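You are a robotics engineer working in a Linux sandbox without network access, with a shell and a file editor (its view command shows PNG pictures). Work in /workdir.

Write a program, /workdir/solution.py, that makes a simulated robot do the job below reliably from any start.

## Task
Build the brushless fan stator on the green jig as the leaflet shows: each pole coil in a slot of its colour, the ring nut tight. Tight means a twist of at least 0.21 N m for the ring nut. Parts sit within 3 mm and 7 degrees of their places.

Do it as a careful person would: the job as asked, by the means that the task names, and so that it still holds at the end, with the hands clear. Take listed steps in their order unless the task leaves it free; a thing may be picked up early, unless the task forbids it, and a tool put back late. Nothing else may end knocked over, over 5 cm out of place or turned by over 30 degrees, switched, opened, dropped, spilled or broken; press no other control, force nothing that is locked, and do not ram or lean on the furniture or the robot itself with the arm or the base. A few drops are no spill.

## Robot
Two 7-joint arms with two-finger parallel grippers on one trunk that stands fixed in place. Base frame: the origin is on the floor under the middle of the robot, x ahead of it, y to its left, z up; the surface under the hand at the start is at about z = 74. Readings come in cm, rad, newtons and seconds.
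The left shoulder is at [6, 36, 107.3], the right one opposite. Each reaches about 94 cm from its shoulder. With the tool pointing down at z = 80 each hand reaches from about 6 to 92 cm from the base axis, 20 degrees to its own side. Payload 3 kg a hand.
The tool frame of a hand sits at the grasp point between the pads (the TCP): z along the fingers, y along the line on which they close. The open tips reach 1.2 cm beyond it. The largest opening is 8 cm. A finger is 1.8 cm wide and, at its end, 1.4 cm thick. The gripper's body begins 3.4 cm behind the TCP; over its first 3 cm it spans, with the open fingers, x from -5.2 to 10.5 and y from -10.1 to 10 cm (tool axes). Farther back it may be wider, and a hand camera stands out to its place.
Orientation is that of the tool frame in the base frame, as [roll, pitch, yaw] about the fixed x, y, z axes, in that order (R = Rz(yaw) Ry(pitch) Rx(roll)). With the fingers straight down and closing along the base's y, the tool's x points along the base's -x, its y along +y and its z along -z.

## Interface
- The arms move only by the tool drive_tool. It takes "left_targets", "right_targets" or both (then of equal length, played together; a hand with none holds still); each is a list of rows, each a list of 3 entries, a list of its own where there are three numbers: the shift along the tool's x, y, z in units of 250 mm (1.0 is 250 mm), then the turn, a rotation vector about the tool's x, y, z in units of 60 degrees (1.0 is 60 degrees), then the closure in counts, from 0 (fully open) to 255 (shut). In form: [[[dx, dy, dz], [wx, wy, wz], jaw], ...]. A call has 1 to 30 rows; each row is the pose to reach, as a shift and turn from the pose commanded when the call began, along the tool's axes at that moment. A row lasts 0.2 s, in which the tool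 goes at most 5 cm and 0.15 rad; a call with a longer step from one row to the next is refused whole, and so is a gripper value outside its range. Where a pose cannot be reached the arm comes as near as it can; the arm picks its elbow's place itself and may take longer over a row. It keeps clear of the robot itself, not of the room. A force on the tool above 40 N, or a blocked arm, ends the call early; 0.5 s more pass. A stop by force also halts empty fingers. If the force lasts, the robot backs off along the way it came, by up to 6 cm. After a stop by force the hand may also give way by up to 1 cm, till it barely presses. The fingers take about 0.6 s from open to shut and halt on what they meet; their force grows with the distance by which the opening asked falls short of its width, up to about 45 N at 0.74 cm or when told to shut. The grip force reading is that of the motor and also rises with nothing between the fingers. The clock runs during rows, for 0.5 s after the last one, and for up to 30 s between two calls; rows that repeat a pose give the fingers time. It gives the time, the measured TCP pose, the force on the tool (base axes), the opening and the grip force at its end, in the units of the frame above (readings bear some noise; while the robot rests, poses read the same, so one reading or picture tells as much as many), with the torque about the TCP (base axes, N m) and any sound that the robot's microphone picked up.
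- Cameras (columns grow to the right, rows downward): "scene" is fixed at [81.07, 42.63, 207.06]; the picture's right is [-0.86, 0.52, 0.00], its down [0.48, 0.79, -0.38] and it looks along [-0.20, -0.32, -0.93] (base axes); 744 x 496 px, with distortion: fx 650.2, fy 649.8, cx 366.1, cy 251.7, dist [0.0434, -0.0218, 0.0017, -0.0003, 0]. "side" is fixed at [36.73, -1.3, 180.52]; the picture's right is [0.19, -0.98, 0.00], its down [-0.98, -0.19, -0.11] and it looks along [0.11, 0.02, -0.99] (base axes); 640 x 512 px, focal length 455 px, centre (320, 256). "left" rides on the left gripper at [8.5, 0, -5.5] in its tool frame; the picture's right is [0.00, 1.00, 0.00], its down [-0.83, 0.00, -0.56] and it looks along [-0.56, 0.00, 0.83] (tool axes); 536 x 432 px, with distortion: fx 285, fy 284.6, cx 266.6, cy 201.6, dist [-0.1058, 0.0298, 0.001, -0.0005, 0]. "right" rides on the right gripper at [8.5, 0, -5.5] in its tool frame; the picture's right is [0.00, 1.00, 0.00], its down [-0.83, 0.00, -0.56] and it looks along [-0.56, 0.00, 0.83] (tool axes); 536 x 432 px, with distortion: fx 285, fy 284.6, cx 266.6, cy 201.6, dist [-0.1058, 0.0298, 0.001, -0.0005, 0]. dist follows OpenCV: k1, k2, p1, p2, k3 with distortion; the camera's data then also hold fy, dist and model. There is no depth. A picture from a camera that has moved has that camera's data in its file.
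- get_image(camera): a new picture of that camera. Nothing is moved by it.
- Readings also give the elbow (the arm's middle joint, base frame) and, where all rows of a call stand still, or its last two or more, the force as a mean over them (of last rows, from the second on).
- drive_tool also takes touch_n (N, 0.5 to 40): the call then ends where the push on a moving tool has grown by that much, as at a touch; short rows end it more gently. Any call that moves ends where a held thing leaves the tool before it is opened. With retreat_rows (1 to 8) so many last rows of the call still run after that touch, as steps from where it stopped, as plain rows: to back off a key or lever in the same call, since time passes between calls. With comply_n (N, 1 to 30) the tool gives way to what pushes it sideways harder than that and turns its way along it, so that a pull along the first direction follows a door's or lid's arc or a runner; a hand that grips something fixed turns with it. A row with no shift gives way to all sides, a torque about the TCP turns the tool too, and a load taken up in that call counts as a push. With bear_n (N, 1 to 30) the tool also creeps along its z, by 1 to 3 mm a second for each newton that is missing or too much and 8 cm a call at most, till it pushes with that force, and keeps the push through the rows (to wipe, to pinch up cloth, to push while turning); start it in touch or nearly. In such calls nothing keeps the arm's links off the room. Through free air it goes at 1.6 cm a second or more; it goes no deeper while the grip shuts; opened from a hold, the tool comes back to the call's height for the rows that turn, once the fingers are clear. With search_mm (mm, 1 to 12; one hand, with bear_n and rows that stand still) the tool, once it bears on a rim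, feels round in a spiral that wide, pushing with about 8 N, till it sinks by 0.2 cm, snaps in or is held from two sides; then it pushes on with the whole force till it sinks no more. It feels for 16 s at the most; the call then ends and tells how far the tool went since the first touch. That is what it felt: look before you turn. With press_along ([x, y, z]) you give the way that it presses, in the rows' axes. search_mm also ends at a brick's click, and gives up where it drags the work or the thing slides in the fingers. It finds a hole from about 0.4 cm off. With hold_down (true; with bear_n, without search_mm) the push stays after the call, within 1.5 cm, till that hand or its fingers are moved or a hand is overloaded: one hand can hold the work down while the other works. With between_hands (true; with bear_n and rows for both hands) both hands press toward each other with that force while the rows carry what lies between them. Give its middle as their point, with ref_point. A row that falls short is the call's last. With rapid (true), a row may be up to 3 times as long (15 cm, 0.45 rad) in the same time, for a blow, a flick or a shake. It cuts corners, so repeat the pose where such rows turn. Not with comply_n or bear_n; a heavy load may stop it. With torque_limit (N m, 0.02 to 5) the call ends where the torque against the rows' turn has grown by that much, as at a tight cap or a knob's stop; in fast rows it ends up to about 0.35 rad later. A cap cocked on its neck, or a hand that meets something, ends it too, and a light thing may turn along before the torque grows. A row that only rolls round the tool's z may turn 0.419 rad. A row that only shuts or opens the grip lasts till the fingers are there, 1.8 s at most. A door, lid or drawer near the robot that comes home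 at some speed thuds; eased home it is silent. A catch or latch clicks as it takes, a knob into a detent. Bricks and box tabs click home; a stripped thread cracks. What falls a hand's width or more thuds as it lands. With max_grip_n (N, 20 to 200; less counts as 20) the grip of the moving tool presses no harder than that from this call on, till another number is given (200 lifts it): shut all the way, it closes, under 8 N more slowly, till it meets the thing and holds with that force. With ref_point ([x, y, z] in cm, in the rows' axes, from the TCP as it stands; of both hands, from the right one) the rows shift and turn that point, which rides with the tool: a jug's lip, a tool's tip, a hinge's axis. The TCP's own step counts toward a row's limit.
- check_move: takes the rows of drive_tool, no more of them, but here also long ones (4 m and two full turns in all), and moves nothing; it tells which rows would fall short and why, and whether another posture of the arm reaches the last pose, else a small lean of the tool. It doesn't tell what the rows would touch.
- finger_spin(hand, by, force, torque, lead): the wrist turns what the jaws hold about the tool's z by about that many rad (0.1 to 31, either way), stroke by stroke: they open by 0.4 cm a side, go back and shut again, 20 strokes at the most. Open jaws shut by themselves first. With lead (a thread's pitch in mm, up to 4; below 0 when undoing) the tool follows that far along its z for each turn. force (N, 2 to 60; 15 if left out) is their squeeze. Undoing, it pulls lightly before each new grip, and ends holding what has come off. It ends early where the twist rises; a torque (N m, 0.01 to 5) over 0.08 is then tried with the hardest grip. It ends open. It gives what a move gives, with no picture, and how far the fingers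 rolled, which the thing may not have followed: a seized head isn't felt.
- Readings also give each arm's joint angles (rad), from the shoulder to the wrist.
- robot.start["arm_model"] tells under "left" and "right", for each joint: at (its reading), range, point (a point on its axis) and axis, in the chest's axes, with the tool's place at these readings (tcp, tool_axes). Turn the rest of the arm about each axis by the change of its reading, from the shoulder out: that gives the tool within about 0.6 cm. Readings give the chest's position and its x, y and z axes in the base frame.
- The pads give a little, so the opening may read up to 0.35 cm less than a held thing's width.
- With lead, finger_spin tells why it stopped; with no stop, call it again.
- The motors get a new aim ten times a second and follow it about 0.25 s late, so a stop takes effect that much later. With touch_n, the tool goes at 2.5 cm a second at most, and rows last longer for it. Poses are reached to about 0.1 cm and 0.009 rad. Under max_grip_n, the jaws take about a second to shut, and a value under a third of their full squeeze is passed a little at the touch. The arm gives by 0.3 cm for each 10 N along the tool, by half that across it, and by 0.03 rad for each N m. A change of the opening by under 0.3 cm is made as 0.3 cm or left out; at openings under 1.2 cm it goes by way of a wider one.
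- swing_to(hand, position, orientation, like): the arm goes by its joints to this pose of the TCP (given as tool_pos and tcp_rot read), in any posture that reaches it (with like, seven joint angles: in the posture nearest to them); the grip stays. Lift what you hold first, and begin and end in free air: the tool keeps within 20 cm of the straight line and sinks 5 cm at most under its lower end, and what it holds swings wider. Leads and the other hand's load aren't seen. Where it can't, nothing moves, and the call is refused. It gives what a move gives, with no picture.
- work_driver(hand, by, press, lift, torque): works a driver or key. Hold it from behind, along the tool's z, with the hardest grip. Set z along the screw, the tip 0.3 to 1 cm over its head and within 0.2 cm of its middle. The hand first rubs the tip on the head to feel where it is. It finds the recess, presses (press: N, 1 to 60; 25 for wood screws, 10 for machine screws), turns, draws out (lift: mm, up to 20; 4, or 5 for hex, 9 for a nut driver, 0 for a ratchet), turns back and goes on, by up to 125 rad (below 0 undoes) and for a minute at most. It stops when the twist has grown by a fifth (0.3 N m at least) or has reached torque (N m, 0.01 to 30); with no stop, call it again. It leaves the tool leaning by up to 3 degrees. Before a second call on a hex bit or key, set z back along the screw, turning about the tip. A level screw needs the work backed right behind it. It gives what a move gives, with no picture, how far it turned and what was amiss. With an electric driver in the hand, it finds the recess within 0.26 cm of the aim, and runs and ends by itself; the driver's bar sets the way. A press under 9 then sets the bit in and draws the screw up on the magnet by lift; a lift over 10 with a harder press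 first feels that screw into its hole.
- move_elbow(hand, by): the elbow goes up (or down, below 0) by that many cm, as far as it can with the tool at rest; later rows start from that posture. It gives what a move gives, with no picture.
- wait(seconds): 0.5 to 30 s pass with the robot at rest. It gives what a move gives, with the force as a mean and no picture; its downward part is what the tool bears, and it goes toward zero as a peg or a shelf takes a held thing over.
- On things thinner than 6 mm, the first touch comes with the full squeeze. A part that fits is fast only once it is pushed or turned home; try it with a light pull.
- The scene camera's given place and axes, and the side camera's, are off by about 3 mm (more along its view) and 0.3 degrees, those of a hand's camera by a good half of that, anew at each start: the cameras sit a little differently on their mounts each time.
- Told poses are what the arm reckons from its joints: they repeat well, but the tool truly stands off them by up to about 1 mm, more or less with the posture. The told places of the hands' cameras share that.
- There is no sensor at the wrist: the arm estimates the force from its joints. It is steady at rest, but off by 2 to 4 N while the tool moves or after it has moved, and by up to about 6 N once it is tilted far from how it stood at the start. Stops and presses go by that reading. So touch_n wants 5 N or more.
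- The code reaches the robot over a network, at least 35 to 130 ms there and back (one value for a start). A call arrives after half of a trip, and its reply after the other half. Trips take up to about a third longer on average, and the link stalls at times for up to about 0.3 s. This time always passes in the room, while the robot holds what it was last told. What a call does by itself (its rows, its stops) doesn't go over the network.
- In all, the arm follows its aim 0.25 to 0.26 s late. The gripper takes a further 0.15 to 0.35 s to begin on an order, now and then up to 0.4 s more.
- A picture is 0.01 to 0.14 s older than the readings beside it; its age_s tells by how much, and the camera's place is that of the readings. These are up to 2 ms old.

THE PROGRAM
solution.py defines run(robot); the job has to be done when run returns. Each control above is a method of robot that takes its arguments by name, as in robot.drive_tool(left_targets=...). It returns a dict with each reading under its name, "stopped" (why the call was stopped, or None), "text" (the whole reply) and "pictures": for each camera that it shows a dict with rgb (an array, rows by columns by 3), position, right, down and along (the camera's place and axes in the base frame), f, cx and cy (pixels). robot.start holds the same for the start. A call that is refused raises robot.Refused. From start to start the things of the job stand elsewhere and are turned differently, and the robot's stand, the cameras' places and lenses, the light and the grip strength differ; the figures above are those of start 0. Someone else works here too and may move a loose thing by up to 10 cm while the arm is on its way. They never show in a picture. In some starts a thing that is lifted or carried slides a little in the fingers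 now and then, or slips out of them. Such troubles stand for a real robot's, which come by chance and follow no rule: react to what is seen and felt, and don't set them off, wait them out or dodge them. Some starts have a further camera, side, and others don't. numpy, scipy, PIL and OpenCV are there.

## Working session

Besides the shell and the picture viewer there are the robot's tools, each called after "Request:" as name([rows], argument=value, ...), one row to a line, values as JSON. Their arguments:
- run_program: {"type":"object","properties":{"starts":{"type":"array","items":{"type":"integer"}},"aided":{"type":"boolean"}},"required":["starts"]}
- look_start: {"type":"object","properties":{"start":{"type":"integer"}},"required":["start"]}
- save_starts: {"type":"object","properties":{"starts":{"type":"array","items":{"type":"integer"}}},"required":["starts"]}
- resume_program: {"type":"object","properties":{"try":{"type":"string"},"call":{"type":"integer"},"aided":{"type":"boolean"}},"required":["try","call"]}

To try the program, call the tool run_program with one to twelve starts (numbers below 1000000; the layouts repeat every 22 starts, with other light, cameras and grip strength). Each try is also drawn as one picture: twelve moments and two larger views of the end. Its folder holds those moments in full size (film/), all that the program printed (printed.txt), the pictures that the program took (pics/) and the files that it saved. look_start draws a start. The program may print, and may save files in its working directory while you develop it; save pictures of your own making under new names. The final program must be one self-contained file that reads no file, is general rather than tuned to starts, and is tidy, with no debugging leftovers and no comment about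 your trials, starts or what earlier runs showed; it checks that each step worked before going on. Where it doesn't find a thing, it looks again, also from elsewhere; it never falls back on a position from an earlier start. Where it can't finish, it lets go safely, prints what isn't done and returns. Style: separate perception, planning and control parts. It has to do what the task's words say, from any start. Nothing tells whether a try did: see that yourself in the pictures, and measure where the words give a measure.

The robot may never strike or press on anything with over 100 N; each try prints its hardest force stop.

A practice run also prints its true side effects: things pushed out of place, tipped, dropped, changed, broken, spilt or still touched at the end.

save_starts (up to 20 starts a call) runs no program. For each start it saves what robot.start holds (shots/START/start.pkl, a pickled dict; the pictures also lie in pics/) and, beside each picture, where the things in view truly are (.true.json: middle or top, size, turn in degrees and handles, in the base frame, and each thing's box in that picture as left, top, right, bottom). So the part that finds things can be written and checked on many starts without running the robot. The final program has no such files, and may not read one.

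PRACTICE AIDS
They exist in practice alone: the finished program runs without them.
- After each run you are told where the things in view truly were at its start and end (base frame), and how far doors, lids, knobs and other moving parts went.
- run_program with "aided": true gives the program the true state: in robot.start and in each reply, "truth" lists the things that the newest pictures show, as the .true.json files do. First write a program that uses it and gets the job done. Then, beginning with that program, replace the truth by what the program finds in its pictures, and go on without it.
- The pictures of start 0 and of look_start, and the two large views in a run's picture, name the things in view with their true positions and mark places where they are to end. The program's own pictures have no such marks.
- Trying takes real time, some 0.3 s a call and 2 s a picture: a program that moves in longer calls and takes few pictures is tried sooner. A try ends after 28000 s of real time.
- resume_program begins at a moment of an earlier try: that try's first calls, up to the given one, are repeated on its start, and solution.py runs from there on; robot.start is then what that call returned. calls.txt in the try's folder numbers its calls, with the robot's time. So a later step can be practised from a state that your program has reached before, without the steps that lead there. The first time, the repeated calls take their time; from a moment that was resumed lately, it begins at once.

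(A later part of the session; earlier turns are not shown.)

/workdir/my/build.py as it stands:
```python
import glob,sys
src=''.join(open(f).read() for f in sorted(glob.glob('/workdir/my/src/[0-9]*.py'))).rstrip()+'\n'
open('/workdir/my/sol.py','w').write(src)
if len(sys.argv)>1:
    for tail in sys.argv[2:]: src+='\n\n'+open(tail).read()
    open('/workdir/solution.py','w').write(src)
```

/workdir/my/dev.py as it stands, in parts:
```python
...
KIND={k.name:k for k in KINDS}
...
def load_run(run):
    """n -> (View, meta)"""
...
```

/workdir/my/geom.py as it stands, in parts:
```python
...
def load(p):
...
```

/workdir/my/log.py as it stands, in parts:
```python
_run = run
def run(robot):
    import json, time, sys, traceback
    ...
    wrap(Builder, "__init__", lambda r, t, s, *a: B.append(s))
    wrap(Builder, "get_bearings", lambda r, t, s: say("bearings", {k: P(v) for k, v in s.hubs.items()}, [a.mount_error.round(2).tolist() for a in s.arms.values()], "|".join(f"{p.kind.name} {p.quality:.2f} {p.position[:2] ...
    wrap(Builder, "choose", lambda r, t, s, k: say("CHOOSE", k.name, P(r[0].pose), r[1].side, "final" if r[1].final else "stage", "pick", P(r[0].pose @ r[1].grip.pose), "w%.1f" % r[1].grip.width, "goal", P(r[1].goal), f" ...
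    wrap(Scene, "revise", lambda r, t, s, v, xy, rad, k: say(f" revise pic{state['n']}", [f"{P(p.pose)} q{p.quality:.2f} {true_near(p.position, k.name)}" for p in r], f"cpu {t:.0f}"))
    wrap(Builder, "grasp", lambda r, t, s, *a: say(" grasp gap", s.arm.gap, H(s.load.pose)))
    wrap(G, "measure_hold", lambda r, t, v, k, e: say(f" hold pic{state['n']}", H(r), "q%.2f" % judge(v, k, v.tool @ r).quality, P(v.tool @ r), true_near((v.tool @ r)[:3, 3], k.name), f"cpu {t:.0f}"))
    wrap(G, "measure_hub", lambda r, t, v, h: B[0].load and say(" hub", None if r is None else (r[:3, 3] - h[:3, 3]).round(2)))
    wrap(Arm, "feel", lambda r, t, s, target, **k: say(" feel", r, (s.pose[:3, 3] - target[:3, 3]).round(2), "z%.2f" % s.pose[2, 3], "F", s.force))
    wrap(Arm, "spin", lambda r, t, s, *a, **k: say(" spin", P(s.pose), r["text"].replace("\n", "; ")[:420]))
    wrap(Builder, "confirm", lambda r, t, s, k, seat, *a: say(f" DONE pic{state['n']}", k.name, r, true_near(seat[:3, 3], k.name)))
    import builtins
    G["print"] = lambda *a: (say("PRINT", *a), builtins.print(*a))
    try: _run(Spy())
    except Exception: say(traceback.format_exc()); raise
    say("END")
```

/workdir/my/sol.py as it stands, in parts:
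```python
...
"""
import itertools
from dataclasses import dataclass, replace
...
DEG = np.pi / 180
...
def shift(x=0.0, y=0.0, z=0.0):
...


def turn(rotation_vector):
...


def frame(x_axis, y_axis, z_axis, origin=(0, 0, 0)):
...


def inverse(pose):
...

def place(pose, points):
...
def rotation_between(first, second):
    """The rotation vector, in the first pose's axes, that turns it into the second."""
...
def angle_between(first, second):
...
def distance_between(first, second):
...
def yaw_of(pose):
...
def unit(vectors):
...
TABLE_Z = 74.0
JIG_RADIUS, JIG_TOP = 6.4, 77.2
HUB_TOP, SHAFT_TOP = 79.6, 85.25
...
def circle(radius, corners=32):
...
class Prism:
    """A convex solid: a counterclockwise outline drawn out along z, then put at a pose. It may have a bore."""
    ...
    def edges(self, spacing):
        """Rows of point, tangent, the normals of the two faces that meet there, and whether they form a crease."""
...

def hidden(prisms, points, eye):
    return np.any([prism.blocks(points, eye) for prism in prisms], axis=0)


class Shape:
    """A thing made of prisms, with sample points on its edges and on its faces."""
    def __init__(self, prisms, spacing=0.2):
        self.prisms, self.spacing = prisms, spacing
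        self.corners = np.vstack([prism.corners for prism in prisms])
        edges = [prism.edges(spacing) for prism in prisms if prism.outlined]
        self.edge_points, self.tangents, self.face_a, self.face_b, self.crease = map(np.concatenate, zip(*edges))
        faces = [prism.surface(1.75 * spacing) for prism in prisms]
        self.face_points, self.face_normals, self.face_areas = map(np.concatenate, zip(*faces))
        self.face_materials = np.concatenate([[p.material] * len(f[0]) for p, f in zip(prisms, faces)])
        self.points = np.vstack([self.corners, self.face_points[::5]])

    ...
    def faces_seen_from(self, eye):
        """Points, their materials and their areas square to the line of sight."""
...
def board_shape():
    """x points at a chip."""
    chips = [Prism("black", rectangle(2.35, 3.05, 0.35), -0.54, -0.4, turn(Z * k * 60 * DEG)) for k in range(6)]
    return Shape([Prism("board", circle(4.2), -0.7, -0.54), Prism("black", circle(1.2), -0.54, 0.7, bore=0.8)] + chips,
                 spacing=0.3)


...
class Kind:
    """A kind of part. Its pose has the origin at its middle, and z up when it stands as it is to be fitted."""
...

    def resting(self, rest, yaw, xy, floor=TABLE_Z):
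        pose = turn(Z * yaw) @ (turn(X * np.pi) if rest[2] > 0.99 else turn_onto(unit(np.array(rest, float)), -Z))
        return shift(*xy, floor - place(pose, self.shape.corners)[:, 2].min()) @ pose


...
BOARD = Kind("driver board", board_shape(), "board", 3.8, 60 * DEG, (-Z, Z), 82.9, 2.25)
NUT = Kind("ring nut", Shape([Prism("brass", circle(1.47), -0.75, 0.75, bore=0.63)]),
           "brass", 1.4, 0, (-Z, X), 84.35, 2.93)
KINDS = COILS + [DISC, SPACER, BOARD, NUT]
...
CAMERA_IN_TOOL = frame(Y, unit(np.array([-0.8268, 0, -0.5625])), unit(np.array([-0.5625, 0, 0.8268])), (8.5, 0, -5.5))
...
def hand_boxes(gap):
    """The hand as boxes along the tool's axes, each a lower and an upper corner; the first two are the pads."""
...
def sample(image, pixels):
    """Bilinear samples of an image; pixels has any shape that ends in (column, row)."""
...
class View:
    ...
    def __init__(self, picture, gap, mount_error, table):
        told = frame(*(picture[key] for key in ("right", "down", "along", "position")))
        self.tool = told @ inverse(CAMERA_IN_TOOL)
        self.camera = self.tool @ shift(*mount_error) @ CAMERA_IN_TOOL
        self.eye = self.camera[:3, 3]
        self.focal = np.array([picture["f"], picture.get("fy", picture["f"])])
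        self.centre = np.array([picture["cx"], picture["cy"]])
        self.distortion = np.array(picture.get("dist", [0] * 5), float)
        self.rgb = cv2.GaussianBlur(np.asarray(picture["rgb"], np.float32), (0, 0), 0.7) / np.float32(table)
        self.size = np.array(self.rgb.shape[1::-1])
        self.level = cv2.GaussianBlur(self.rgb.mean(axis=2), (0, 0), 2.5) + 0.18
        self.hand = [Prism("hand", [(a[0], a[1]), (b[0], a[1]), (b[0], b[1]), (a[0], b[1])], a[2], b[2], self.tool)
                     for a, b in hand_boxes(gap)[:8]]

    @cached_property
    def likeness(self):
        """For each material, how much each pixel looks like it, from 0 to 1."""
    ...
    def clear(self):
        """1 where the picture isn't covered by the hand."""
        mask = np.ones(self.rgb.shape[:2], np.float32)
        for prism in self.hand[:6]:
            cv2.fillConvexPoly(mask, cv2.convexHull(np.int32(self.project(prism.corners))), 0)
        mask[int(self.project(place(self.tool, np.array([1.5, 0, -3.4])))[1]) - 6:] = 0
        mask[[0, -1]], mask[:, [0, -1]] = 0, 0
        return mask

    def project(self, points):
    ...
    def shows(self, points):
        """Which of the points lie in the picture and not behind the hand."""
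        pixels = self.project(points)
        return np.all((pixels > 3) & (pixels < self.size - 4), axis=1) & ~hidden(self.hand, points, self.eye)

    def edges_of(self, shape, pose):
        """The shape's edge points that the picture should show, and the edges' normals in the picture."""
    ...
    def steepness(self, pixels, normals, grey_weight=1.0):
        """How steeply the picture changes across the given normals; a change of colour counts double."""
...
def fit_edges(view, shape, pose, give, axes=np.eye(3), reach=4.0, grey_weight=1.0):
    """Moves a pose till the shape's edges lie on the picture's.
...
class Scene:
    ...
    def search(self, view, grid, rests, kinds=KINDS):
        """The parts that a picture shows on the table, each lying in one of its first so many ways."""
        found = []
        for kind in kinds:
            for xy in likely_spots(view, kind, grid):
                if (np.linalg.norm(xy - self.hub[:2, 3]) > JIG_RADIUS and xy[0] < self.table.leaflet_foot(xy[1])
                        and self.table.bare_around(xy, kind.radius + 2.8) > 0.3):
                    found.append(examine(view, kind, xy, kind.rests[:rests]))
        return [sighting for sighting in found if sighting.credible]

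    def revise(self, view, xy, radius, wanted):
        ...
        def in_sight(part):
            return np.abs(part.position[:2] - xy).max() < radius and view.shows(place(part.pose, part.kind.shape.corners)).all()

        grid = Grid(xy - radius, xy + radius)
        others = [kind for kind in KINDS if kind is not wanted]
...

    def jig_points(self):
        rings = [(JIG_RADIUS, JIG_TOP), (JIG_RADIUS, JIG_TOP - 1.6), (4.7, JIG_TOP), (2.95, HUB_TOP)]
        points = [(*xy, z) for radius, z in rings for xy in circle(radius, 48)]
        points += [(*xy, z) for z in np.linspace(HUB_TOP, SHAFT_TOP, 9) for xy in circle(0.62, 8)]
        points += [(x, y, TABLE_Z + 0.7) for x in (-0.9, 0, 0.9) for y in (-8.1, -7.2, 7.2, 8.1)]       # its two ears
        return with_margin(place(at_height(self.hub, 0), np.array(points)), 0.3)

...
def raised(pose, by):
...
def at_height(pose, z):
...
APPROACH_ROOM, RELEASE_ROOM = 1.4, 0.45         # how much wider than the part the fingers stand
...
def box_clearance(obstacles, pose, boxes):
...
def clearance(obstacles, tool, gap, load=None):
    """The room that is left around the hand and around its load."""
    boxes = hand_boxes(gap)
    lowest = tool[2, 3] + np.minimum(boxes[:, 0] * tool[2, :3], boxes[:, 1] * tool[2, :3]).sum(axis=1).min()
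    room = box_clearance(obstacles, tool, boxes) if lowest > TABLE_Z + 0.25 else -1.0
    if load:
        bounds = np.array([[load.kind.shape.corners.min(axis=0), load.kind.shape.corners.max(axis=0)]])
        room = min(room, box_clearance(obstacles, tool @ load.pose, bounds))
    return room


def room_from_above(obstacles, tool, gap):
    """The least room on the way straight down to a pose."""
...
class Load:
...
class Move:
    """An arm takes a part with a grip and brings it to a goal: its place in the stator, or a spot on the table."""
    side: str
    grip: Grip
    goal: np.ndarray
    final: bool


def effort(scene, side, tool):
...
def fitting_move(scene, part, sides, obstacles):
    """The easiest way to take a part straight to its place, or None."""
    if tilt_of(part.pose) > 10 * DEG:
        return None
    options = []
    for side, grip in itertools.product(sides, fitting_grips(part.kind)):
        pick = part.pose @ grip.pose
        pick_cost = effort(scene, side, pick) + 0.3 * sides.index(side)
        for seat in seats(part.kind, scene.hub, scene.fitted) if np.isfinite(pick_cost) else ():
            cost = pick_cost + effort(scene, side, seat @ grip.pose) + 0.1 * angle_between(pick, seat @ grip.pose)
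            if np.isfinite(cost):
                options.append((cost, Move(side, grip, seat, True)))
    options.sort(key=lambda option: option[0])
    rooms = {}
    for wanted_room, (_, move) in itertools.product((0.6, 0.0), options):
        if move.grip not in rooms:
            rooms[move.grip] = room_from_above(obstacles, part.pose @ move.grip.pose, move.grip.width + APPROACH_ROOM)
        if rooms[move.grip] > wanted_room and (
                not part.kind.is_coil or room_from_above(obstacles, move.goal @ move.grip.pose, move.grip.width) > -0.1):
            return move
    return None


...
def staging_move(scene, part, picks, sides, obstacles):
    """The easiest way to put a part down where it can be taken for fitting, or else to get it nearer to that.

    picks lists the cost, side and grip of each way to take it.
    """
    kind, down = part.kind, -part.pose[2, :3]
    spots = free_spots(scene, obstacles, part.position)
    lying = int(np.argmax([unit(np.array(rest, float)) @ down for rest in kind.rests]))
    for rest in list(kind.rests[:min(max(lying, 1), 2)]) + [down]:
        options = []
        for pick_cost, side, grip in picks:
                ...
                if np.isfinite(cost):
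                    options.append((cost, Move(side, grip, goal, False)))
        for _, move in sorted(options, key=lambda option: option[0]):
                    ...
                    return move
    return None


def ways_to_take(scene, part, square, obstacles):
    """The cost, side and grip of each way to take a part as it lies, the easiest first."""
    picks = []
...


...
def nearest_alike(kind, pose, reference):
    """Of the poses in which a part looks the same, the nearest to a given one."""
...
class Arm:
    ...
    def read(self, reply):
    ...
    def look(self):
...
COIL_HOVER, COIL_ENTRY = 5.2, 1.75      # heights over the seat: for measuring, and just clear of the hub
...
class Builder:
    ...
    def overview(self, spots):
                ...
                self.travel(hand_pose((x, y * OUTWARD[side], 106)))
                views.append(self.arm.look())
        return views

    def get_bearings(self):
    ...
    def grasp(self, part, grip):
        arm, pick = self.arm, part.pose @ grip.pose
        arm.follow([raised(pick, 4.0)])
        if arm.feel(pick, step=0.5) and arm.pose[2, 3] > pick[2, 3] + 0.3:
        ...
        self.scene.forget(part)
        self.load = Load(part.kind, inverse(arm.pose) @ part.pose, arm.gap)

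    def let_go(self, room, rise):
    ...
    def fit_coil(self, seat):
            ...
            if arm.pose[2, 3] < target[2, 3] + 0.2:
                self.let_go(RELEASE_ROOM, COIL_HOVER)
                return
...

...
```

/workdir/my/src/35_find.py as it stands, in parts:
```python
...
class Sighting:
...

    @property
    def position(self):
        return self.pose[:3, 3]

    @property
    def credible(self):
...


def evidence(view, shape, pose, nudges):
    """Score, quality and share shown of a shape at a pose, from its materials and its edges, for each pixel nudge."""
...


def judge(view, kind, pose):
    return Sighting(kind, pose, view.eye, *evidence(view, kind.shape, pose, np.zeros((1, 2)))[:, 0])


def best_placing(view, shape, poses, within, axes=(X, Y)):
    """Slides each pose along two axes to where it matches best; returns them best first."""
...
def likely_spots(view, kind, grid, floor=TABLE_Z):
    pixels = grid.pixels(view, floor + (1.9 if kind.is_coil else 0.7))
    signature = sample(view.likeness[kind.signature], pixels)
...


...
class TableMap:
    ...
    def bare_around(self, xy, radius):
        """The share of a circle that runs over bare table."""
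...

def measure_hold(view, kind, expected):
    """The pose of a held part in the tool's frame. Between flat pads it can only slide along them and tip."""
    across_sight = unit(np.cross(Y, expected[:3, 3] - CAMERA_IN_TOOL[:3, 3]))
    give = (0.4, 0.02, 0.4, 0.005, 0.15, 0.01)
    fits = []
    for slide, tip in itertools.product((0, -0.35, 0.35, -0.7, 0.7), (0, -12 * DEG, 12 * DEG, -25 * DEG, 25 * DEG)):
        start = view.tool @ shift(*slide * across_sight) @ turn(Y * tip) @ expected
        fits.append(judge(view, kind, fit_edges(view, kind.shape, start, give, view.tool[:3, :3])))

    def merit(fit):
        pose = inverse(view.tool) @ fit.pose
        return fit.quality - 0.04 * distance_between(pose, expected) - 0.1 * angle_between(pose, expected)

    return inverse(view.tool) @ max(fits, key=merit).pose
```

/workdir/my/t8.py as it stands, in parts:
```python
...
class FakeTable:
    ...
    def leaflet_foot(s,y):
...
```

View /workdir/my/a.png

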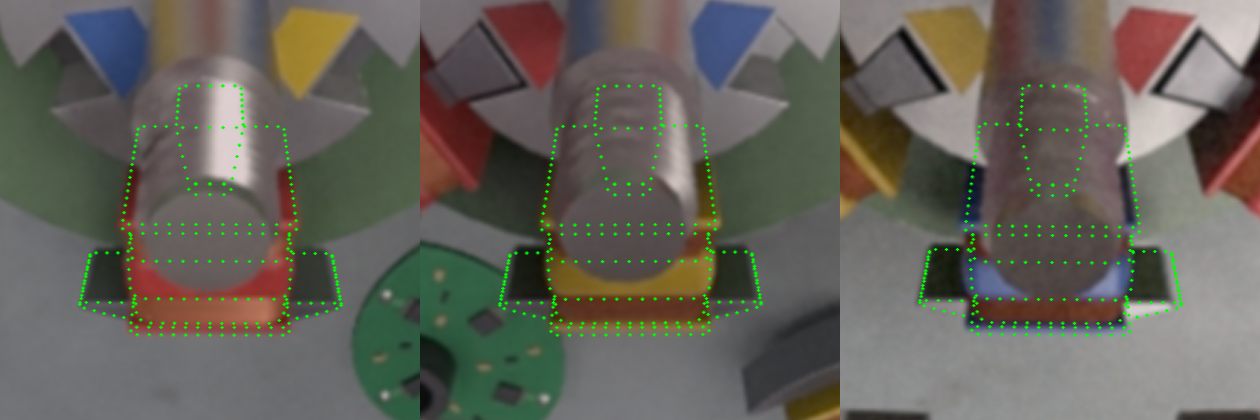

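```bash
cd /workdir/my && cat > ed.py <<'E'
def sub(name,*pairs):
    import glob
    p=glob.glob(f'/workdir/my/src/{name}*.py')[0] if name[0].isdigit() else '/workdir/my/'+name
    s=open(p).read()
    for a,b in zip(pairs[::2],pairs[1::2]):
        assert s.count(a)==1,(name,s.count(a),a[:80])
        s=s.replace(a,b)
    open(p,'w').write(s)
def between(name,start,end,new):
    import glob
    p=glob.glob(f'/workdir/my/src/{name}*.py')[0]; s=open(p).read()
    assert s.count(start)==1,(name,s.count(start),start)
    i=s.index(start); j=s.index(end,i+len(start)) if end else len(s)
    open(p,'w').write(s[:i]+new+s[j:])
E
python3 - <<'E'
from ed import *
sub('20','''NUT = Kind("ring nut", Shape([Prism("brass", circle(1.47), -0.75, 0.75, bore=0.63)]),
           "brass", 1.4, 0, (-Z, X), 84.35, 2.93)''','''NUT = Kind("ring nut", Shape([Prism("brass", circle(1.45), -0.47, 0.72, bore=0.62),
                              Prism("brass", circle(0.9), -0.73, -0.47, bore=0.62, outlined=False)]),
           "brass", 1.4, 0, (-Z, X, Z), 84.33, 2.93)''',
'''Prism("black", circle(1.2), -0.54, 0.7, bore=0.8)] + chips,
                 spacing=0.3)''','''Prism("black", circle(1.2), -0.54, 0.7, bore=0.8), *chips],
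                 spacing=0.3)''')
sub('30','''        self.hand = [Prism("hand", [(a[0], a[1]), (b[0], a[1]), (b[0], b[1]), (a[0], b[1])], a[2], b[2], self.tool)
                     for a, b in hand_boxes(gap)[:8]]
''','''        self.blockers = [block(low, high, self.tool) for low, high in hand_boxes(gap)[:8]]

    def past(self, solids):
        """The same picture, knowing that these solids hide what lies behind them."""
        view = copy.copy(self)
        view.blockers = self.blockers + solids
        return view
''','self.hand[:6]','self.blockers[:6]','hidden(self.hand,','hidden(self.blockers,','and not behind the hand.','and aren\'t hidden.')
sub('10','import itertools','import copy\nimport itertools')
sub('20','''def hidden(prisms''','''def block(low, high, at):
    outline = [(low[0], low[1]), (high[0], low[1]), (high[0], high[1]), (low[0], high[1])]
    return Prism("any", outline, low[2], high[2], at)


def hidden(prisms''','''        self.corners = np.vstack([prism.corners for prism in prisms])
''','''        self.corners = np.vstack([prism.corners for prism in prisms])
        self.bounds = np.array([self.corners.min(axis=0), self.corners.max(axis=0)])
''')
sub('60','''        bounds = np.array([[load.kind.shape.corners.min(axis=0), load.kind.shape.corners.max(axis=0)]])
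        room = min(room, box_clearance(obstacles, tool @ load.pose, bounds))''','''        room = min(room, box_clearance(obstacles, tool @ load.pose, load.kind.shape.bounds[None]))''')
between('35','def evidence(','def judge','''def outline_match(view, shape, pose, nudges=np.zeros((1, 2))):
    """How well the picture's edges bear out a shape's, for each nudge in pixels; and the length of those edges."""
    points, normals = view.edges_of(shape, pose)
    if len(points) < 8:
        return np.zeros(len(nudges)), 0.0
    pixels = view.project(points) + nudges[:, None]
    contrast = view.steepness(pixels, normals) / sample(view.level, pixels)
    return np.mean(contrast ** 2 / (contrast ** 2 + 0.04 ** 2), axis=1) - 0.35, len(points) * shape.spacing


def evidence(view, shape, pose, nudges=np.zeros((1, 2))):
    """Score, quality and share shown of a shape at a pose, from its materials and its edges, for each nudge."""
    points, materials, areas = shape.faces_seen_from(place(inverse(pose), view.eye))
    points = place(pose, points)
    shown = view.shows(points)
    if shown.sum() < 8:
        return np.zeros((3, len(nudges)))
    matched = np.zeros(len(nudges))
    for material in np.unique(materials[shown]):
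        chosen = shown & (materials == material)
        matched += sample(view.likeness[material], view.project(points[chosen]) + nudges[:, None]) @ areas[chosen]
    outline, length = outline_match(view, shape, pose, nudges)
    area = areas[shown].sum()
    score = matched - 0.4 * area + 0.5 * outline * length
    return np.array([score, score / (0.6 * area + 0.325 * length), np.full(len(nudges), area / areas.sum())])


''')
s=open('src/35_find.py').read().replace(', np.zeros((1, 2)))[',')[')
open('src/35_find.py','w').write(s)
between('35','def measure_hold(',None,'''def measure_hold(view, kind, expected):
    """The pose of a held part in the tool's frame. Between flat pads it can only slide along them and tip."""
    sight = unit(expected[:3, 3] - CAMERA_IN_TOOL[:3, 3])
    axes = view.tool @ frame(np.cross(Y, sight), Y, sight)
    give = (0.4, 0.02, 0.15, 0.005, 0.15, 0.01)

    def merit(pose):
        outline, length = outline_match(view, kind.shape, view.tool @ pose)
        return outline[0] * length * (1 - 0.05 * distance_between(pose, expected) - 0.2 * angle_between(pose, expected))

    starts = [shift(z=slide) @ turn(Y * tip * DEG) @ expected
              for slide in (0, -0.4, 0.4, 0.8) for tip in (0, -12, 12, -25, 25)]
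    return max((inverse(view.tool) @ fit_edges(view, kind.shape, view.tool @ start, give, axes[:3, :3])
                for start in starts), key=merit)


def measure_seated(view, kind, seat):
    """A part as a close picture shows it on or near its seat."""
    turns = np.arange(0, kind.period, 10 * DEG) if kind is BOARD else [0]
    start = best_placing(view, kind.shape, [seat @ turn(Z * yaw) for yaw in turns], 0.2)[0]
    return judge(view, kind, fit_edges(view, kind.shape, start, (0.3, 0.3, 0.3, 0.05, 0.05, 0.1), reach=3))
''')
sub('40','''        found = []
        for kind in kinds:
            for xy in likely_spots(view, kind, grid):
                if (np.linalg.norm(xy - self.hub[:2, 3]) > JIG_RADIUS and xy[0] < self.table.leaflet_foot(xy[1])
                        and self.table.bare_around(xy, kind.radius + 2.8) > 0.3):
''','''        found, solids = [], self.jig_solids() + self.fitted_solids()
        for kind in kinds:
            for xy in likely_spots(view, kind, grid):
                if (xy[0] < self.table.leaflet_foot(xy[1]) and self.table.bare_around(xy, kind.radius + 2.8) > 0.3
                        and not hidden(solids, np.array([[*xy, TABLE_Z + kind.signature_height]]), view.eye)):
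''','''            return np.abs(part.position[:2] - xy).max() < radius and view.shows(place(part.pose, part.kind.shape.corners)).all()

''','''            return (np.abs(part.position[:2] - xy).max() < radius - 2
                    and unhidden.shows(place(part.pose, part.kind.shape.corners)).all())

        unhidden = view.past(self.jig_solids() + self.fitted_solids())
''','''    def jig_points(self):''','''    def jig_solids(self):
        steps = [(JIG_RADIUS, JIG_TOP), (2.95, HUB_TOP), (0.75, SHAFT_TOP)]
        return [Prism("any", circle(radius, 16), TABLE_Z, top, at_height(self.hub, 0)) for radius, top in steps]

    def fitted_solids(self):
        return [block(*kind.shape.bounds, pose) for kind, pose in self.fitted if kind.is_coil]

    def jig_points(self):''')
sub('20','''    def resting(self''','''    @property
    def signature_height(self):
        return 1.9 if self.is_coil else 0.7

    def resting(self''')
sub('35','floor + (1.9 if kind.is_coil else 0.7))','floor + kind.signature_height)')
sub('60','''    final: bool
''','''    final: bool
    cost: float
''','''options.append((cost, Move(side, grip, seat, True)))
    options.sort(key=lambda option: option[0])
    rooms = {}
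    for wanted_room, (_, move) in itertools.product((0.6, 0.0), options):''','''options.append(Move(side, grip, seat, True, cost))
    rooms = {}
    for wanted_room, move in itertools.product((0.6, 0.0), sorted(options, key=lambda move: move.cost)):''')
between('60','''                    options.append((cost, Move(side, grip, goal, False)))''','def ways_to_take','''                    options.append(Move(side, grip, goal, False, cost))
        best = None
        for move in sorted(options, key=lambda move: move.cost):
            if best and move.cost > best.cost - 0.8:
                break
            if room_from_above(obstacles, move.goal @ move.grip.pose, move.grip.width + APPROACH_ROOM) < 0.5:
                continue
            if rest is not kind.rests[0]:
                return move
            staged = replace(part, pose=kind.resting(rest, yaw_of(move.goal), move.goal[:2, 3]))
            then = fitting_move(scene, staged, sides, obstacles)
            if then and (best is None or move.cost + then.cost < best.cost):
                best = replace(move, cost=move.cost + then.cost)
        if best:
            return best
    return None


''')
sub('80','''        self.load = Load(part.kind, inverse(arm.pose) @ part.pose, arm.gap)''','''        along_pads = place(inverse(arm.pose), pick[:3, 3]) * (1, 0, 1)
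        self.load = Load(part.kind, shift(*along_pads) @ inverse(grip.pose), arm.gap)''',
'raised(pick, 4.0)','raised(pick, 3.2)','self.let_go(RELEASE_ROOM, COIL_HOVER)','self.let_go(RELEASE_ROOM, 90 - arm.pose[2, 3])',
'''        self.arm.look()
        self.scene.fitted.append((kind, seat))
''','''        seen = measure_seated(self.arm.look().past(self.scene.jig_solids()[2:]), kind, seat)
        self.scene.fitted.append((kind, seat))
        return seen
''')
sub('log.py','''r["text"].replace("\\n", "; ")[:420]))''','''" ".join(l for l in r["text"].split("\\n") if not l.startswith(("left_", "right_", "chest")) or l.startswith(s.side + "_torque"))))''',
'''k.name, r, true_near''','''k.name, "q%.2f" % r.quality, (r.position - seat[:3, 3]).round(2), "%.0fdeg" % np.degrees(angle_between(nearest_alike(k, r.pose, seat), seat)), true_near''',
'''    import builtins
''','''    if SKIP_NUT: Builder.tighten = lambda *a: None
    import builtins
''','_run = run','_run = run\nSKIP_NUT = False')
E
python3 build.py; python3 - <<'E'
from dev import *
V,M=load_run('009_start0'); rng=np.random.default_rng(0)
for n,m in M.items():
    if m['by'][0]!='measure_load': continue
    v=V[n]; k=KIND[m['load'][0]]; e=np.array(m['load'][1]); e[1,3]=0; o=[]
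    for dx,dz,tip in ((0,0,0),(0,-.4,0),(.3,0,0),(0,-.2,10),(-.3,-.3,-15)):
        h=measure_hold(v,k,shift(dx,0,dz)@turn(Y*tip*DEG)@e); o.append('%.2f %.2f %.1f'%(*(h[:3,3]-e[:3,3])[[0,2]],rotation_between(np.eye(4),h@inverse(e))[1]/DEG))
    print(n,k.name[:6],' | '.join(o))
E
python3 t8.py 0 6 7 8 9 13 21
```

```text
12 red co 0.04 0.00 -0.4 | 0.05 -0.01 -0.5 | 0.13 -0.05 0.2 | 0.05 -0.00 -0.2 | -0.06 0.06 -1.0
17 red co 0.08 -0.07 -2.0 | 0.10 -0.08 -1.3 | 0.15 -0.12 -2.1 | 0.09 -0.07 -1.8 | -0.08 0.02 -2.4
20 yellow 0.06 -0.02 -1.0 | 0.10 -0.04 -0.6 | 0.23 -0.10 0.7 | 0.15 -0.03 0.8 | 0.02 0.01 -0.2
25 yellow 0.11 -0.08 0.2 | 0.06 -0.05 -0.4 | 0.12 -0.08 -0.1 | 0.08 -0.06 -0.2 | -0.02 0.00 -0.7
28 blue c 0.15 -0.05 -0.3 | 0.15 -0.05 -0.3 | 0.22 -0.08 0.2 | 0.19 -0.06 0.7 | 0.02 0.03 -0.8
35 blue c 0.02 0.04 0.8 | 0.07 0.01 1.5 | 0.10 -0.01 1.4 | 0.05 0.02 1.2 | 0.03 0.04 1.4
38 clamp  -0.07 0.05 -0.1 | -0.06 0.05 0.0 | 0.04 -0.02 0.6 | -0.06 0.05 0.1 | -0.09 0.07 0.0
41 nylon  -0.16 0.19 1.1 | -0.16 0.18 1.1 | -0.00 -0.00 -1.7 | -0.02 0.08 2.3 | -0.26 0.21 -2.5
44 nylon  -0.16 0.18 0.9 | -0.16 0.17 0.9 | -0.00 -0.01 -2.0 | -0.02 0.08 2.2 | -0.19 0.20 1.2
47 nylon  -0.03 0.01 -1.8 | -0.03 0.01 -1.8 | -0.02 -0.00 -2.1 | -0.08 0.05 -2.2 | -0.25 0.16 -3.3
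50 driver -0.01 0.04 -0.3 | -0.02 0.05 -0.5 | -0.01 0.04 -0.5 | -0.01 0.04 -0.5 | -0.04 0.07 -0.6
53 ring n -0.02 0.06 0.3 | -0.03 0.06 0.3 | -0.02 0.05 0.3 | 0.02 0.03 0.6 | -0.13 0.13 -0.2
0 Lx>L R L L20>L L>L R R R R R 3.5
6 R4 L10x>L4 R4 L5x>R R R R R R R 3.2
7 R L>R L25>R R10 R R10x>R R R R R 8.4
8 L L>R L R L20x>L L L L R R 3.9
9 R7 R5>R L10 R L10x>R L L R R R 3.2
13 R R>R R R R4 R R R R R 4.4
21 L7 R R L>R R R4 R R R R 2.6
```

```bash
cd /workdir/my && python3 build.py run log.py && cat > rep.py <<'E'
import sys,re,glob,numpy as np
# short report of runs: the unusual lines only
for run in sys.argv[1:]:
  for f in sorted(glob.glob(f'/workdir/runs/{run}*/log.txt'),key=lambda f:int(re.findall(r'start(\d+)',f)[0])):
    L=open(f).read().split('\n'); print('==',f.split('/')[-2],L[-2][:40]); exp=None; holds=[]; done=[]; plan=[]; rev=[]; feels=[]
    for i,l in enumerate(L):
        if 'CHOOSE' in l: plan.append(l.split()[3][0]+('L' if ' left ' in l else 'R')+('>' if 'stage' in l else ''))
        if ' grasp gap' in l: exp=np.array(re.findall(r'\((\S+) \S+ (\S+)\|tip (\S+)\)',l)[0],float)
        if ' hold pic' in l:
            h=np.array(re.findall(r'\((\S+) \S+ (\S+)\|tip (\S+)\)',l)[0],float); d=h-exp; big=abs(d[0])>.22 or abs(d[1])>.2 or abs(d[2])>3.5
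            holds.append('%.0f,%.0f'%(d[0]*100,d[1]*100))
            if big: print('  SLID',l[:150],'exp',exp)
        if 'DONE' in l:
            done.append(re.findall(r' q(\S+)',l)[0][1:]); d=np.array(re.findall(r'\[([^\]]*)\]',l)[0].split(),float)
            if np.abs(d).max()>.27 or int(re.findall(r'(\d+)deg',l)[0])>4: print('  ',l[:150])
        if ' revise' in l: rev+= [q[1:] for q in re.findall(r' q(\S+)',l)]
        if 'PRINT' in l and 'is built' not in l or 'Traceback' in l or 'Error' in l or 'File ' in l: print('  ',l[:170])
        if ' spin' in l and '-s' in sys.argv: print('  ',l[:260])
        if ' hub None' in l: print('  ',l)
    print('  plan',' '.join(plan)); print('  holds',' '.join(holds)); print('  seen',' '.join(rev),'seated',' '.join(done))
E
```

```text
(no output)
```

Request:
run_program(starts=[1,2,3], aided=true)

```text
start 1: the program ran to its end; ended at 601 s after 213 calls; force stops 0; side effects: none; picture: runs/010_start1/film.png
truly, at the start (base frame, cm): red pole coil middle [79.0, 4.0, 75.5], turned -135.0 degrees; yellow pole coil middle [44.5, 0.2, 75.5], turned -25.0 degrees; blue pole coil middle [85.8, 18.9, 75.5], turned 88.0 degrees; red pole coil middle [70.4, 16.5, 75.5], turned -6.0 degrees; yellow pole coil middle [53.5, 17.8, 75.5], turned 88.0 degrees; blue pole coil middle [54.6, -2.7, 75.5], turned 157.0 degrees; clamp disc middle [58.6, 9.5, 74.7], turned 108.0 degrees; nylon spacer middle [67.1, -37.6, 74.6], turned -146.0 degrees; driver board middle [74.2, -27.0, 74.7], turned 95.0 degrees; ring nut middle [62.7, -12.5, 74.7], turned 75.0 degrees; spares box lid flap middle [49.7, 26.9, 74.1], turned to 0.0 degrees (shut 90.0, open 0.0); spares box lid middle [49.7, 36.5, 74.1],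 turned to 0.0 degrees (shut 90.0, open 0.0); spares box right lid wing middle [39.2, 36.2, 74.1], turned to 0.0 degrees (shut 90.0, open 0.0); spares box left lid wing middle [60.3, 36.2, 74.1], turned to 0.0 degrees (shut 90.0, open 0.0); spares box back wall middle [49.7, 46.6, 74.1], turned to -0.0 degrees (shut 90.0, open 0.0); spares box right back ear middle [38.2, 46.6, 74.1], turned to 0.0 degrees (shut 90.0, open 0.0)
truly, at the end (base frame, cm): red pole coil middle [70.8, -2.9, 78.9], turned 90.0 degrees; yellow pole coil middle [74.2, -9.1, 78.9], turned -30.0 degrees; blue pole coil middle [67.1, -9.0, 78.9], turned -149.0 degrees; red pole coil middle [70.6, -11.1, 78.9], turned -90.0 degrees; yellow pole coil middle [67.2, -4.9, 78.9], turned 151.0 degrees; blue pole coil middle [74.2, -5.0, 78.9], turned 31.0 degrees; clamp disc middle [70.7, -7.0, 80.3], turned 106.0 degrees; nylon spacer middle [70.6, -7.0, 81.6], turned -118.0 degrees; driver board middle [70.7, -7.0, 82.9], turned 87.0 degrees; ring nut middle [70.7, -7.0, 84.3], turned 115.0 degrees; spares box back wall middle [49.7, 46.6, 74.1], turned to -0.0 degrees (shut 90.0, open 0.0); spares box right back ear middle [38.2, 46.6, 74.1], turned to 0.0 degrees (shut 90.0, open 0.0); spares box middle [49.7, 57.2, 74.1], turned 180.0 degrees; spares box right side middle [38.1, 57.2, 74.1], turned to 0.0 degrees (shut 90.0, open 0.0); spares box lid middle [49.7, 36.5, 74.1], turned to 0.0 degrees (shut 90.0, open 0.0); spares box right lid wing middle [39.2, 36.2, 74.1], turned to 0.0 degrees (shut 90.0, open 0.0)
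truly, parts that move: spares box lid flap turns from 90 (shut) to 0 (open) degrees: 0 at the start, 0 to 0 on the way, 0 at the end; spares box lid turns from 90 (shut) to 0 (open) degrees: 0 at the start, 0 to 0 on the way, 0 at the end; spares box right lid wing turns from 90 (shut) to 0 (open) degrees: 0 at the start, 0 to 0 on the way, 0 at the end; spares box left lid wing turns from 90 (shut) to 0 (open) degrees: 0 at the start, 0 to 0 on the way, 0 at the end; spares box back wall turns from 90 (shut) to 0 (open) degrees: -0 at the start, -0 to -0 on the way, -0 at the end; spares box right back ear turns from 90 (shut) to 0 (open) degrees: 0 at the start, 0 to 0 on the way, 0 at the end; spares box left back ear turns from 90 (shut) to 0 (open) degrees: 0 at the start, 0 to 0 on the way, 0 at the end; spares box right side turns from 90 (shut) to 0 (open) degrees: 0 at the start, 0 to 0 on the way, 0 at the end
Setback with the red coil: the fingers didn't get hold of the red coil
The stator is built and its ring nut is tight.

start 2: the program ran to its end; ended at 602 s after 224 calls; force stops 0; side effects: none; picture: runs/010_start2/film.png
truly, at the start (base frame, cm): red pole coil middle [47.5, 5.4, 75.5], turned 100.0 degrees; yellow pole coil middle [76.6, 4.2, 75.5], turned -92.0 degrees; blue pole coil middle [49.5, -6.0, 75.5], turned 63.0 degrees; red pole coil middle [48.7, -28.3, 75.5], turned 47.0 degrees; yellow pole coil middle [73.1, -25.1, 75.5], turned 100.0 degrees; blue pole coil middle [60.0, -4.6, 75.5], turned -110.0 degrees; clamp disc middle [53.9, -38.4, 74.7], turned -41.0 degrees; nylon spacer middle [63.8, -34.8, 74.6], turned 120.0 degrees; driver board middle [75.3, -37.6, 74.7], turned 14.0 degrees;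 ring nut middle [63.7, -48.2, 74.7], turned 119.0 degrees; spares box lid flap middle [44.7, 16.9, 74.1], turned to 0.0 degrees (shut 90.0, open 0.0); spares box lid middle [44.7, 26.5, 74.1], turned to 0.0 degrees (shut 90.0, open 0.0); spares box left lid wing middle [55.2, 26.2, 74.1], turned to 0.0 degrees (shut 90.0, open 0.0); spares box right lid wing middle [34.2, 26.2, 74.1], turned to 0.0 degrees (shut 90.0, open 0.0); stator hub middle [65.7, -17.0, 80.0], turned -90.0 degrees; spares box back wall middle [44.7, 36.6, 74.1], turned to -0.0 degrees (shut 90.0, open 0.0)
truly, at the end (base frame, cm): red pole coil middle [65.7, -12.9, 78.9], turned 91.0 degrees; yellow pole coil middle [69.2, -19.1, 78.9], turned -29.0 degrees; blue pole coil middle [69.3, -15.0, 78.9], turned 30.0 degrees; red pole coil middle [65.6, -21.0, 78.9], turned -90.0 degrees; yellow pole coil middle [62.2, -14.9, 78.9], turned 150.0 degrees; blue pole coil middle [62.1, -19.0, 78.9], turned -150.0 degrees; clamp disc middle [65.7, -17.0, 80.3], turned -44.0 degrees; nylon spacer middle [65.6, -17.0, 81.6], turned 117.0 degrees; driver board middle [65.7, -17.0, 82.9], turned 28.0 degrees; ring nut middle [65.7, -17.0, 84.3], turned 131.0 degrees; spares box middle [44.7, 47.2, 74.1], turned 180.0 degrees; spares box front wall middle [44.7, 57.7, 74.1], turned to -0.0 degrees (shut 90.0, open 0.0); spares box wall top middle [44.7, 60.5, 74.1], turned to -0.0 degrees (shut 90.0, open 0.0); spares box left side middle [56.3, 47.2, 74.1], turned to 0.0 degrees (shut 90.0, open 0.0); spares box right side middle [33.1, 47.2, 74.1], turned to 0.0 degrees (shut 90.0, open 0.0); spares box inner wall middle [44.7, 63.2, 74.1], turned to 0.0 degrees (shut 90.0, open 0.0)
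truly, parts that move: spares box lid flap turns from 90 (shut) to 0 (open) degrees: 0 at the start, 0 to 0 on the way, 0 at the end; spares box lid turns from 90 (shut) to 0 (open) degrees: 0 at the start, 0 to 0 on the way, 0 at the end; spares box left lid wing turns from 90 (shut) to 0 (open) degrees: 0 at the start, 0 to 0 on the way, 0 at the end; spares box right lid wing turns from 90 (shut) to 0 (open) degrees: 0 at the start, 0 to 0 on the way, 0 at the end; spares box back wall turns from 90 (shut) to 0 (open) degrees: -0 at the start, -0 to -0 on the way, -0 at the end; spares box right back ear turns from 90 (shut) to 0 (open) degrees: 0 at the start, 0 to 0 on the way, 0 at the end; spares box left back ear turns from 90 (shut) to 0 (open) degrees: 0 at the start, 0 to 0 on the way, 0 at the end; spares box front wall turns from 90 (shut) to 0 (open) degrees: -0 at the start, -0 to -0 on the way, -0 at the end
The stator is built and its ring nut is tight.

start 3: the program ran to its end; ended at 518 s after 200 calls; force stops 0; side effects: none; picture: runs/010_start3/film.png
truly, at the start (base frame, cm): red pole coil middle [77.8, 8.8, 75.5], turned 25.0 degrees; yellow pole coil middle [66.2, 17.2, 75.5], turned 82.0 degrees; blue pole coil middle [75.0, -12.7, 75.5], turned -31.0 degrees; red pole coil middle [43.7, 12.8, 75.5], turned 28.0 degrees; yellow pole coil middle [77.1, 18.1, 75.5], turned 9.0 degrees; blue pole coil middle [51.9, 3.4, 75.5], turned 133.0 degrees; clamp disc middle [46.1, -26.6, 74.7], turned -176.0 degrees; nylon spacer middle [57.1, -22.0, 74.6], turned -138.0 degrees; driver board middle [74.2, -24.8, 74.7], turned 120.0 degrees; ring nut middle [49.9, -15.7, 74.7], turned -32.0 degrees; spares box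 lid flap middle [44.7, 31.9, 74.1], turned to 0.0 degrees (shut 90.0, open 0.0); stator hub middle [65.7, -2.0, 80.0], turned -90.0 degrees; spares box left lid wing middle [55.2, 41.2, 74.1], turned to 0.0 degrees (shut 90.0, open 0.0); top cover middle [61.9, -47.5, 76.0], turned -90.0 degrees; spares box lid middle [44.7, 41.5, 74.1], turned to 0.0 degrees (shut 90.0, open 0.0); rotor ring middle [76.7, -39.5, 74.8], turned -90.0 degrees
truly, at the end (base frame, cm): red pole coil middle [65.7, -6.1, 78.9], turned -89.0 degrees; yellow pole coil middle [62.2, 0.1, 78.9], turned 151.0 degrees; blue pole coil middle [69.3, 0.0, 78.9], turned 30.0 degrees; red pole coil middle [65.8, 2.1, 78.9], turned 90.0 degrees; yellow pole coil middle [69.2, -4.1, 78.9], turned -30.0 degrees; blue pole coil middle [62.2, -4.0, 78.9], turned -149.0 degrees; clamp disc middle [65.6, -2.0, 80.3], turned 180.0 degrees; nylon spacer middle [65.7, -2.0, 81.6], turned -136.0 degrees; driver board middle [65.7, -2.0, 82.9], turned 149.0 degrees; ring nut middle [65.7, -2.0, 84.3], turned -49.0 degrees; spares box back wall middle [44.7, 51.6, 74.1], turned to -0.0 degrees (shut 90.0, open 0.0); spares box lid middle [44.7, 41.5, 74.1], turned to 0.0 degrees (shut 90.0, open 0.0); spares box left back ear middle [56.2, 51.6, 74.1], turned to 0.0 degrees (shut 90.0, open 0.0); spares box middle [44.7, 62.2, 74.1], turned 180.0 degrees; top cover middle [61.9, -47.5, 76.0], turned -90.0 degrees; spares box right back ear middle [33.2, 51.6, 74.1], turned to 0.0 degrees (shut 90.0, open 0.0)
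truly, parts that move: spares box lid flap turns from 90 (shut) to 0 (open) degrees: 0 at the start, 0 to 0 on the way, 0 at the end; spares box left lid wing turns from 90 (shut) to 0 (open) degrees: 0 at the start, 0 to 0 on the way, 0 at the end; spares box lid turns from 90 (shut) to 0 (open) degrees: 0 at the start, 0 to 0 on the way, 0 at the end; spares box right lid wing turns from 90 (shut) to 0 (open) degrees: 0 at the start, 0 to 0 on the way, 0 at the end; spares box back wall turns from 90 (shut) to 0 (open) degrees: -0 at the start, -0 to -0 on the way, -0 at the end; spares box left back ear turns from 90 (shut) to 0 (open) degrees: 0 at the start, 0 to 0 on the way, 0 at the end; spares box right back ear turns from 90 (shut) to 0 (open) degrees: 0 at the start, 0 to 0 on the way, 0 at the end
Setback with the driver board: stopped in row 9 (right hand): the held thing left the tool; the commanded pose is now the measured one
The stator is built and its ring nut is tight.
```

```bash
cd /workdir/my && python3 rep.py 010 -s; grep -B4 -A4 "get hold" ../runs/010_start1/log.txt | cut -c1-200; grep -B2 -A3 "PRINT Setback" ../runs/010_start3/log.txt | cut -c1-200
```

```text
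== 010_start1 601 c213 END
   104 c47 PRINT Setback with the red coil: the fingers didn't get hold of the red coil
   472 c207  spin (70.66 -6.99 86.00|179 0 79) t: 472.2 right_torque: [-0.23, -0.18, 0.04] fingers rolled: 18.5 strokes: 7
   535 c208  spin (70.67 -7.03 85.61|-180 -0 79) t: 534.8 right_torque: [-0.1, -0.06, 0.14] fingers rolled: 15.708 strokes: 6
   594 c209  spin (70.65 -7.00 85.60|180 -0 -138) t: 593.9 right_torque: [-0.02, 0.27, 0.11] fingers rolled: 7.802 strokes: 6 stopped: the twist at the wrist rose to the torque asked for
  plan rL rL rL yR yR bR bL> bL cL nR dR rR
  holds 1,1 7,-6 5,-6 -1,-6 3,-6 7,-4 6,1 -3,-7 -14,4 -20,5
  seen .74 .73 .76 .68 .73 .77 .76 .71 .68 .62 .69 .73 .76 .81 .73 seated .71 .70 .75 .74 .73 .74 .77 .41 .79 .79
== 010_start2 602 c224 END
   483 c218  spin (65.71 -17.07 86.00|-180 0 69) t: 482.9 right_torque: [-0.1, 0.04, 0.01] fingers rolled: 18.675 strokes: 7
   548 c219  spin (65.85 -17.01 85.68|-180 -0 69) t: 547.5 right_torque: [-0.13, 0.01, 0.02] fingers rolled: 15.708 strokes: 6
   595 c220  spin (65.69 -17.00 85.62|180 0 -157) t: 594.9 right_torque: [-0.12, -0.01, -0.02] fingers rolled: 4.398 strokes: 5 stopped: the twist at the wrist rose to the torque asked for
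  plan rR rR yR yL> yR bR bL cR nR dR rR
  holds 12,-1 4,-3 14,-10 6,-3 14,-10 15,-11 15,-11 16,-12 10,0 2,4 9,-7 1,-4 -3,-4
  seen .80 .83 .79 .67 .64 .77 .79 .67 .69 .84 .70 .84 .85 seated .79 .77 .77 .76 .73 .73 .82 .39 .78 .78
== 010_start3 518 c200 END
   297 c162 PRINT Setback with the driver board: stopped in row 9 (right hand): the held thing left the tool; the commanded pose is now the measured one
   410 c194  spin (65.72 -1.95 85.94|180 -0 84) t: 409.9 right_torque: [-0.12, 0.07, 0.11] fingers rolled: 18.675 strokes: 7
   474 c195  spin (65.74 -1.93 85.62|-180 0 83) t: 473.6 right_torque: [0.16, 0.06, 0.0] fingers rolled: 15.708 strokes: 6
   511 c196  spin (65.71 -1.91 85.50|180 0 -92) t: 510.9 right_torque: [0.15, 0.12, 0.05] fingers rolled: 4.014 strokes: 4 stopped: the twist at the wrist rose to the torque asked for
  plan rR rL yL yR bR bR cR nR dR dR rR
  holds 9,0 2,-1 10,-4 2,-2 12,-7 9,-4 4,4 9,0 4,1 8,3
  seen .86 .81 .78 .78 .79 .80 .83 .68 .84 .83 .83 .89 seated .81 .75 .78 .74 .79 .78 .85 .51 .79 .78
94 c41  DONE pic13 red coil q0.71 [0.03 0.   0.06] 1deg TRUE [70.7, -11.1, 78.9] y-91.0 t0
94 c41 CHOOSE red coil (78.94 4.16 75.50|0 -0 -135) left final pick (78.69 3.91 76.75|180 -10 45) w2.7 goal (70.65 -2.99 78.90|0 0 90) cpu 0
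99 c44  revise pic14 ['(79.03 4.05 75.50|0 0 -135) q0.76 TRUE [79.0, 4.0, 75.5] y-135.0 t0'] cpu 1
103 c46  feel False [ 0.02 -0.03  0.04] z76.79 F [ 2.1 -0.3  2.4]
104 c47 PRINT Setback with the red coil: the fingers didn't get hold of the red coil
112 c51  revise pic15 ['(77.38 11.24 75.50|0 -0 -141) q0.68 TRUE [77.3, 11.2, 75.5] y-141.0 t0'] cpu 2
112 c51 CHOOSE red coil (77.38 11.24 75.50|0 -0 -141) left final pick (77.11 11.02 76.65|180 -7 39) w2.7 goal (70.65 -2.99 78.90|0 0 90) cpu 0
121 c54  revise pic16 ['(77.36 11.24 75.50|0 0 -141) q0.73 TRUE [77.3, 11.2, 75.5] y-141.0 t0'] cpu 1
126 c56  feel False [ 0.05 -0.06  0.04] z76.68 F [-0.5  0.5  2.1]
295 c161  grasp gap 2.21 (0.01 0.00 1.02|tip 0.0)
297 c162 STOP stopped in row 9 (right hand): the held thing left the tool; the commanded pose is now the
297 c162 PRINT Setback with the driver board: stopped in row 9 (right hand): the held thing left the tool; the commanded pose is now the measured one
302 c166  revise pic36 ['(72.86 -20.97 74.70|-0 -0 3) q0.83 TRUE [72.8, -21.1, 74.7] y123.0 t0'] cpu 0
302 c166 CHOOSE driver board (72.86 -20.97 74.70|-0 -0 3) right final pick (72.86 -20.97 75.70|-180 0 -132) w2.2 goal (65.73 -1.89 82.90|0 0 30) cpu 0
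306 c169  revise pic37 ['(72.85 -20.95 74.70|0 -0 3) q0.83 TRUE [72.8, -21.1, 74.7] y123.0 t0'] cpu 0
```

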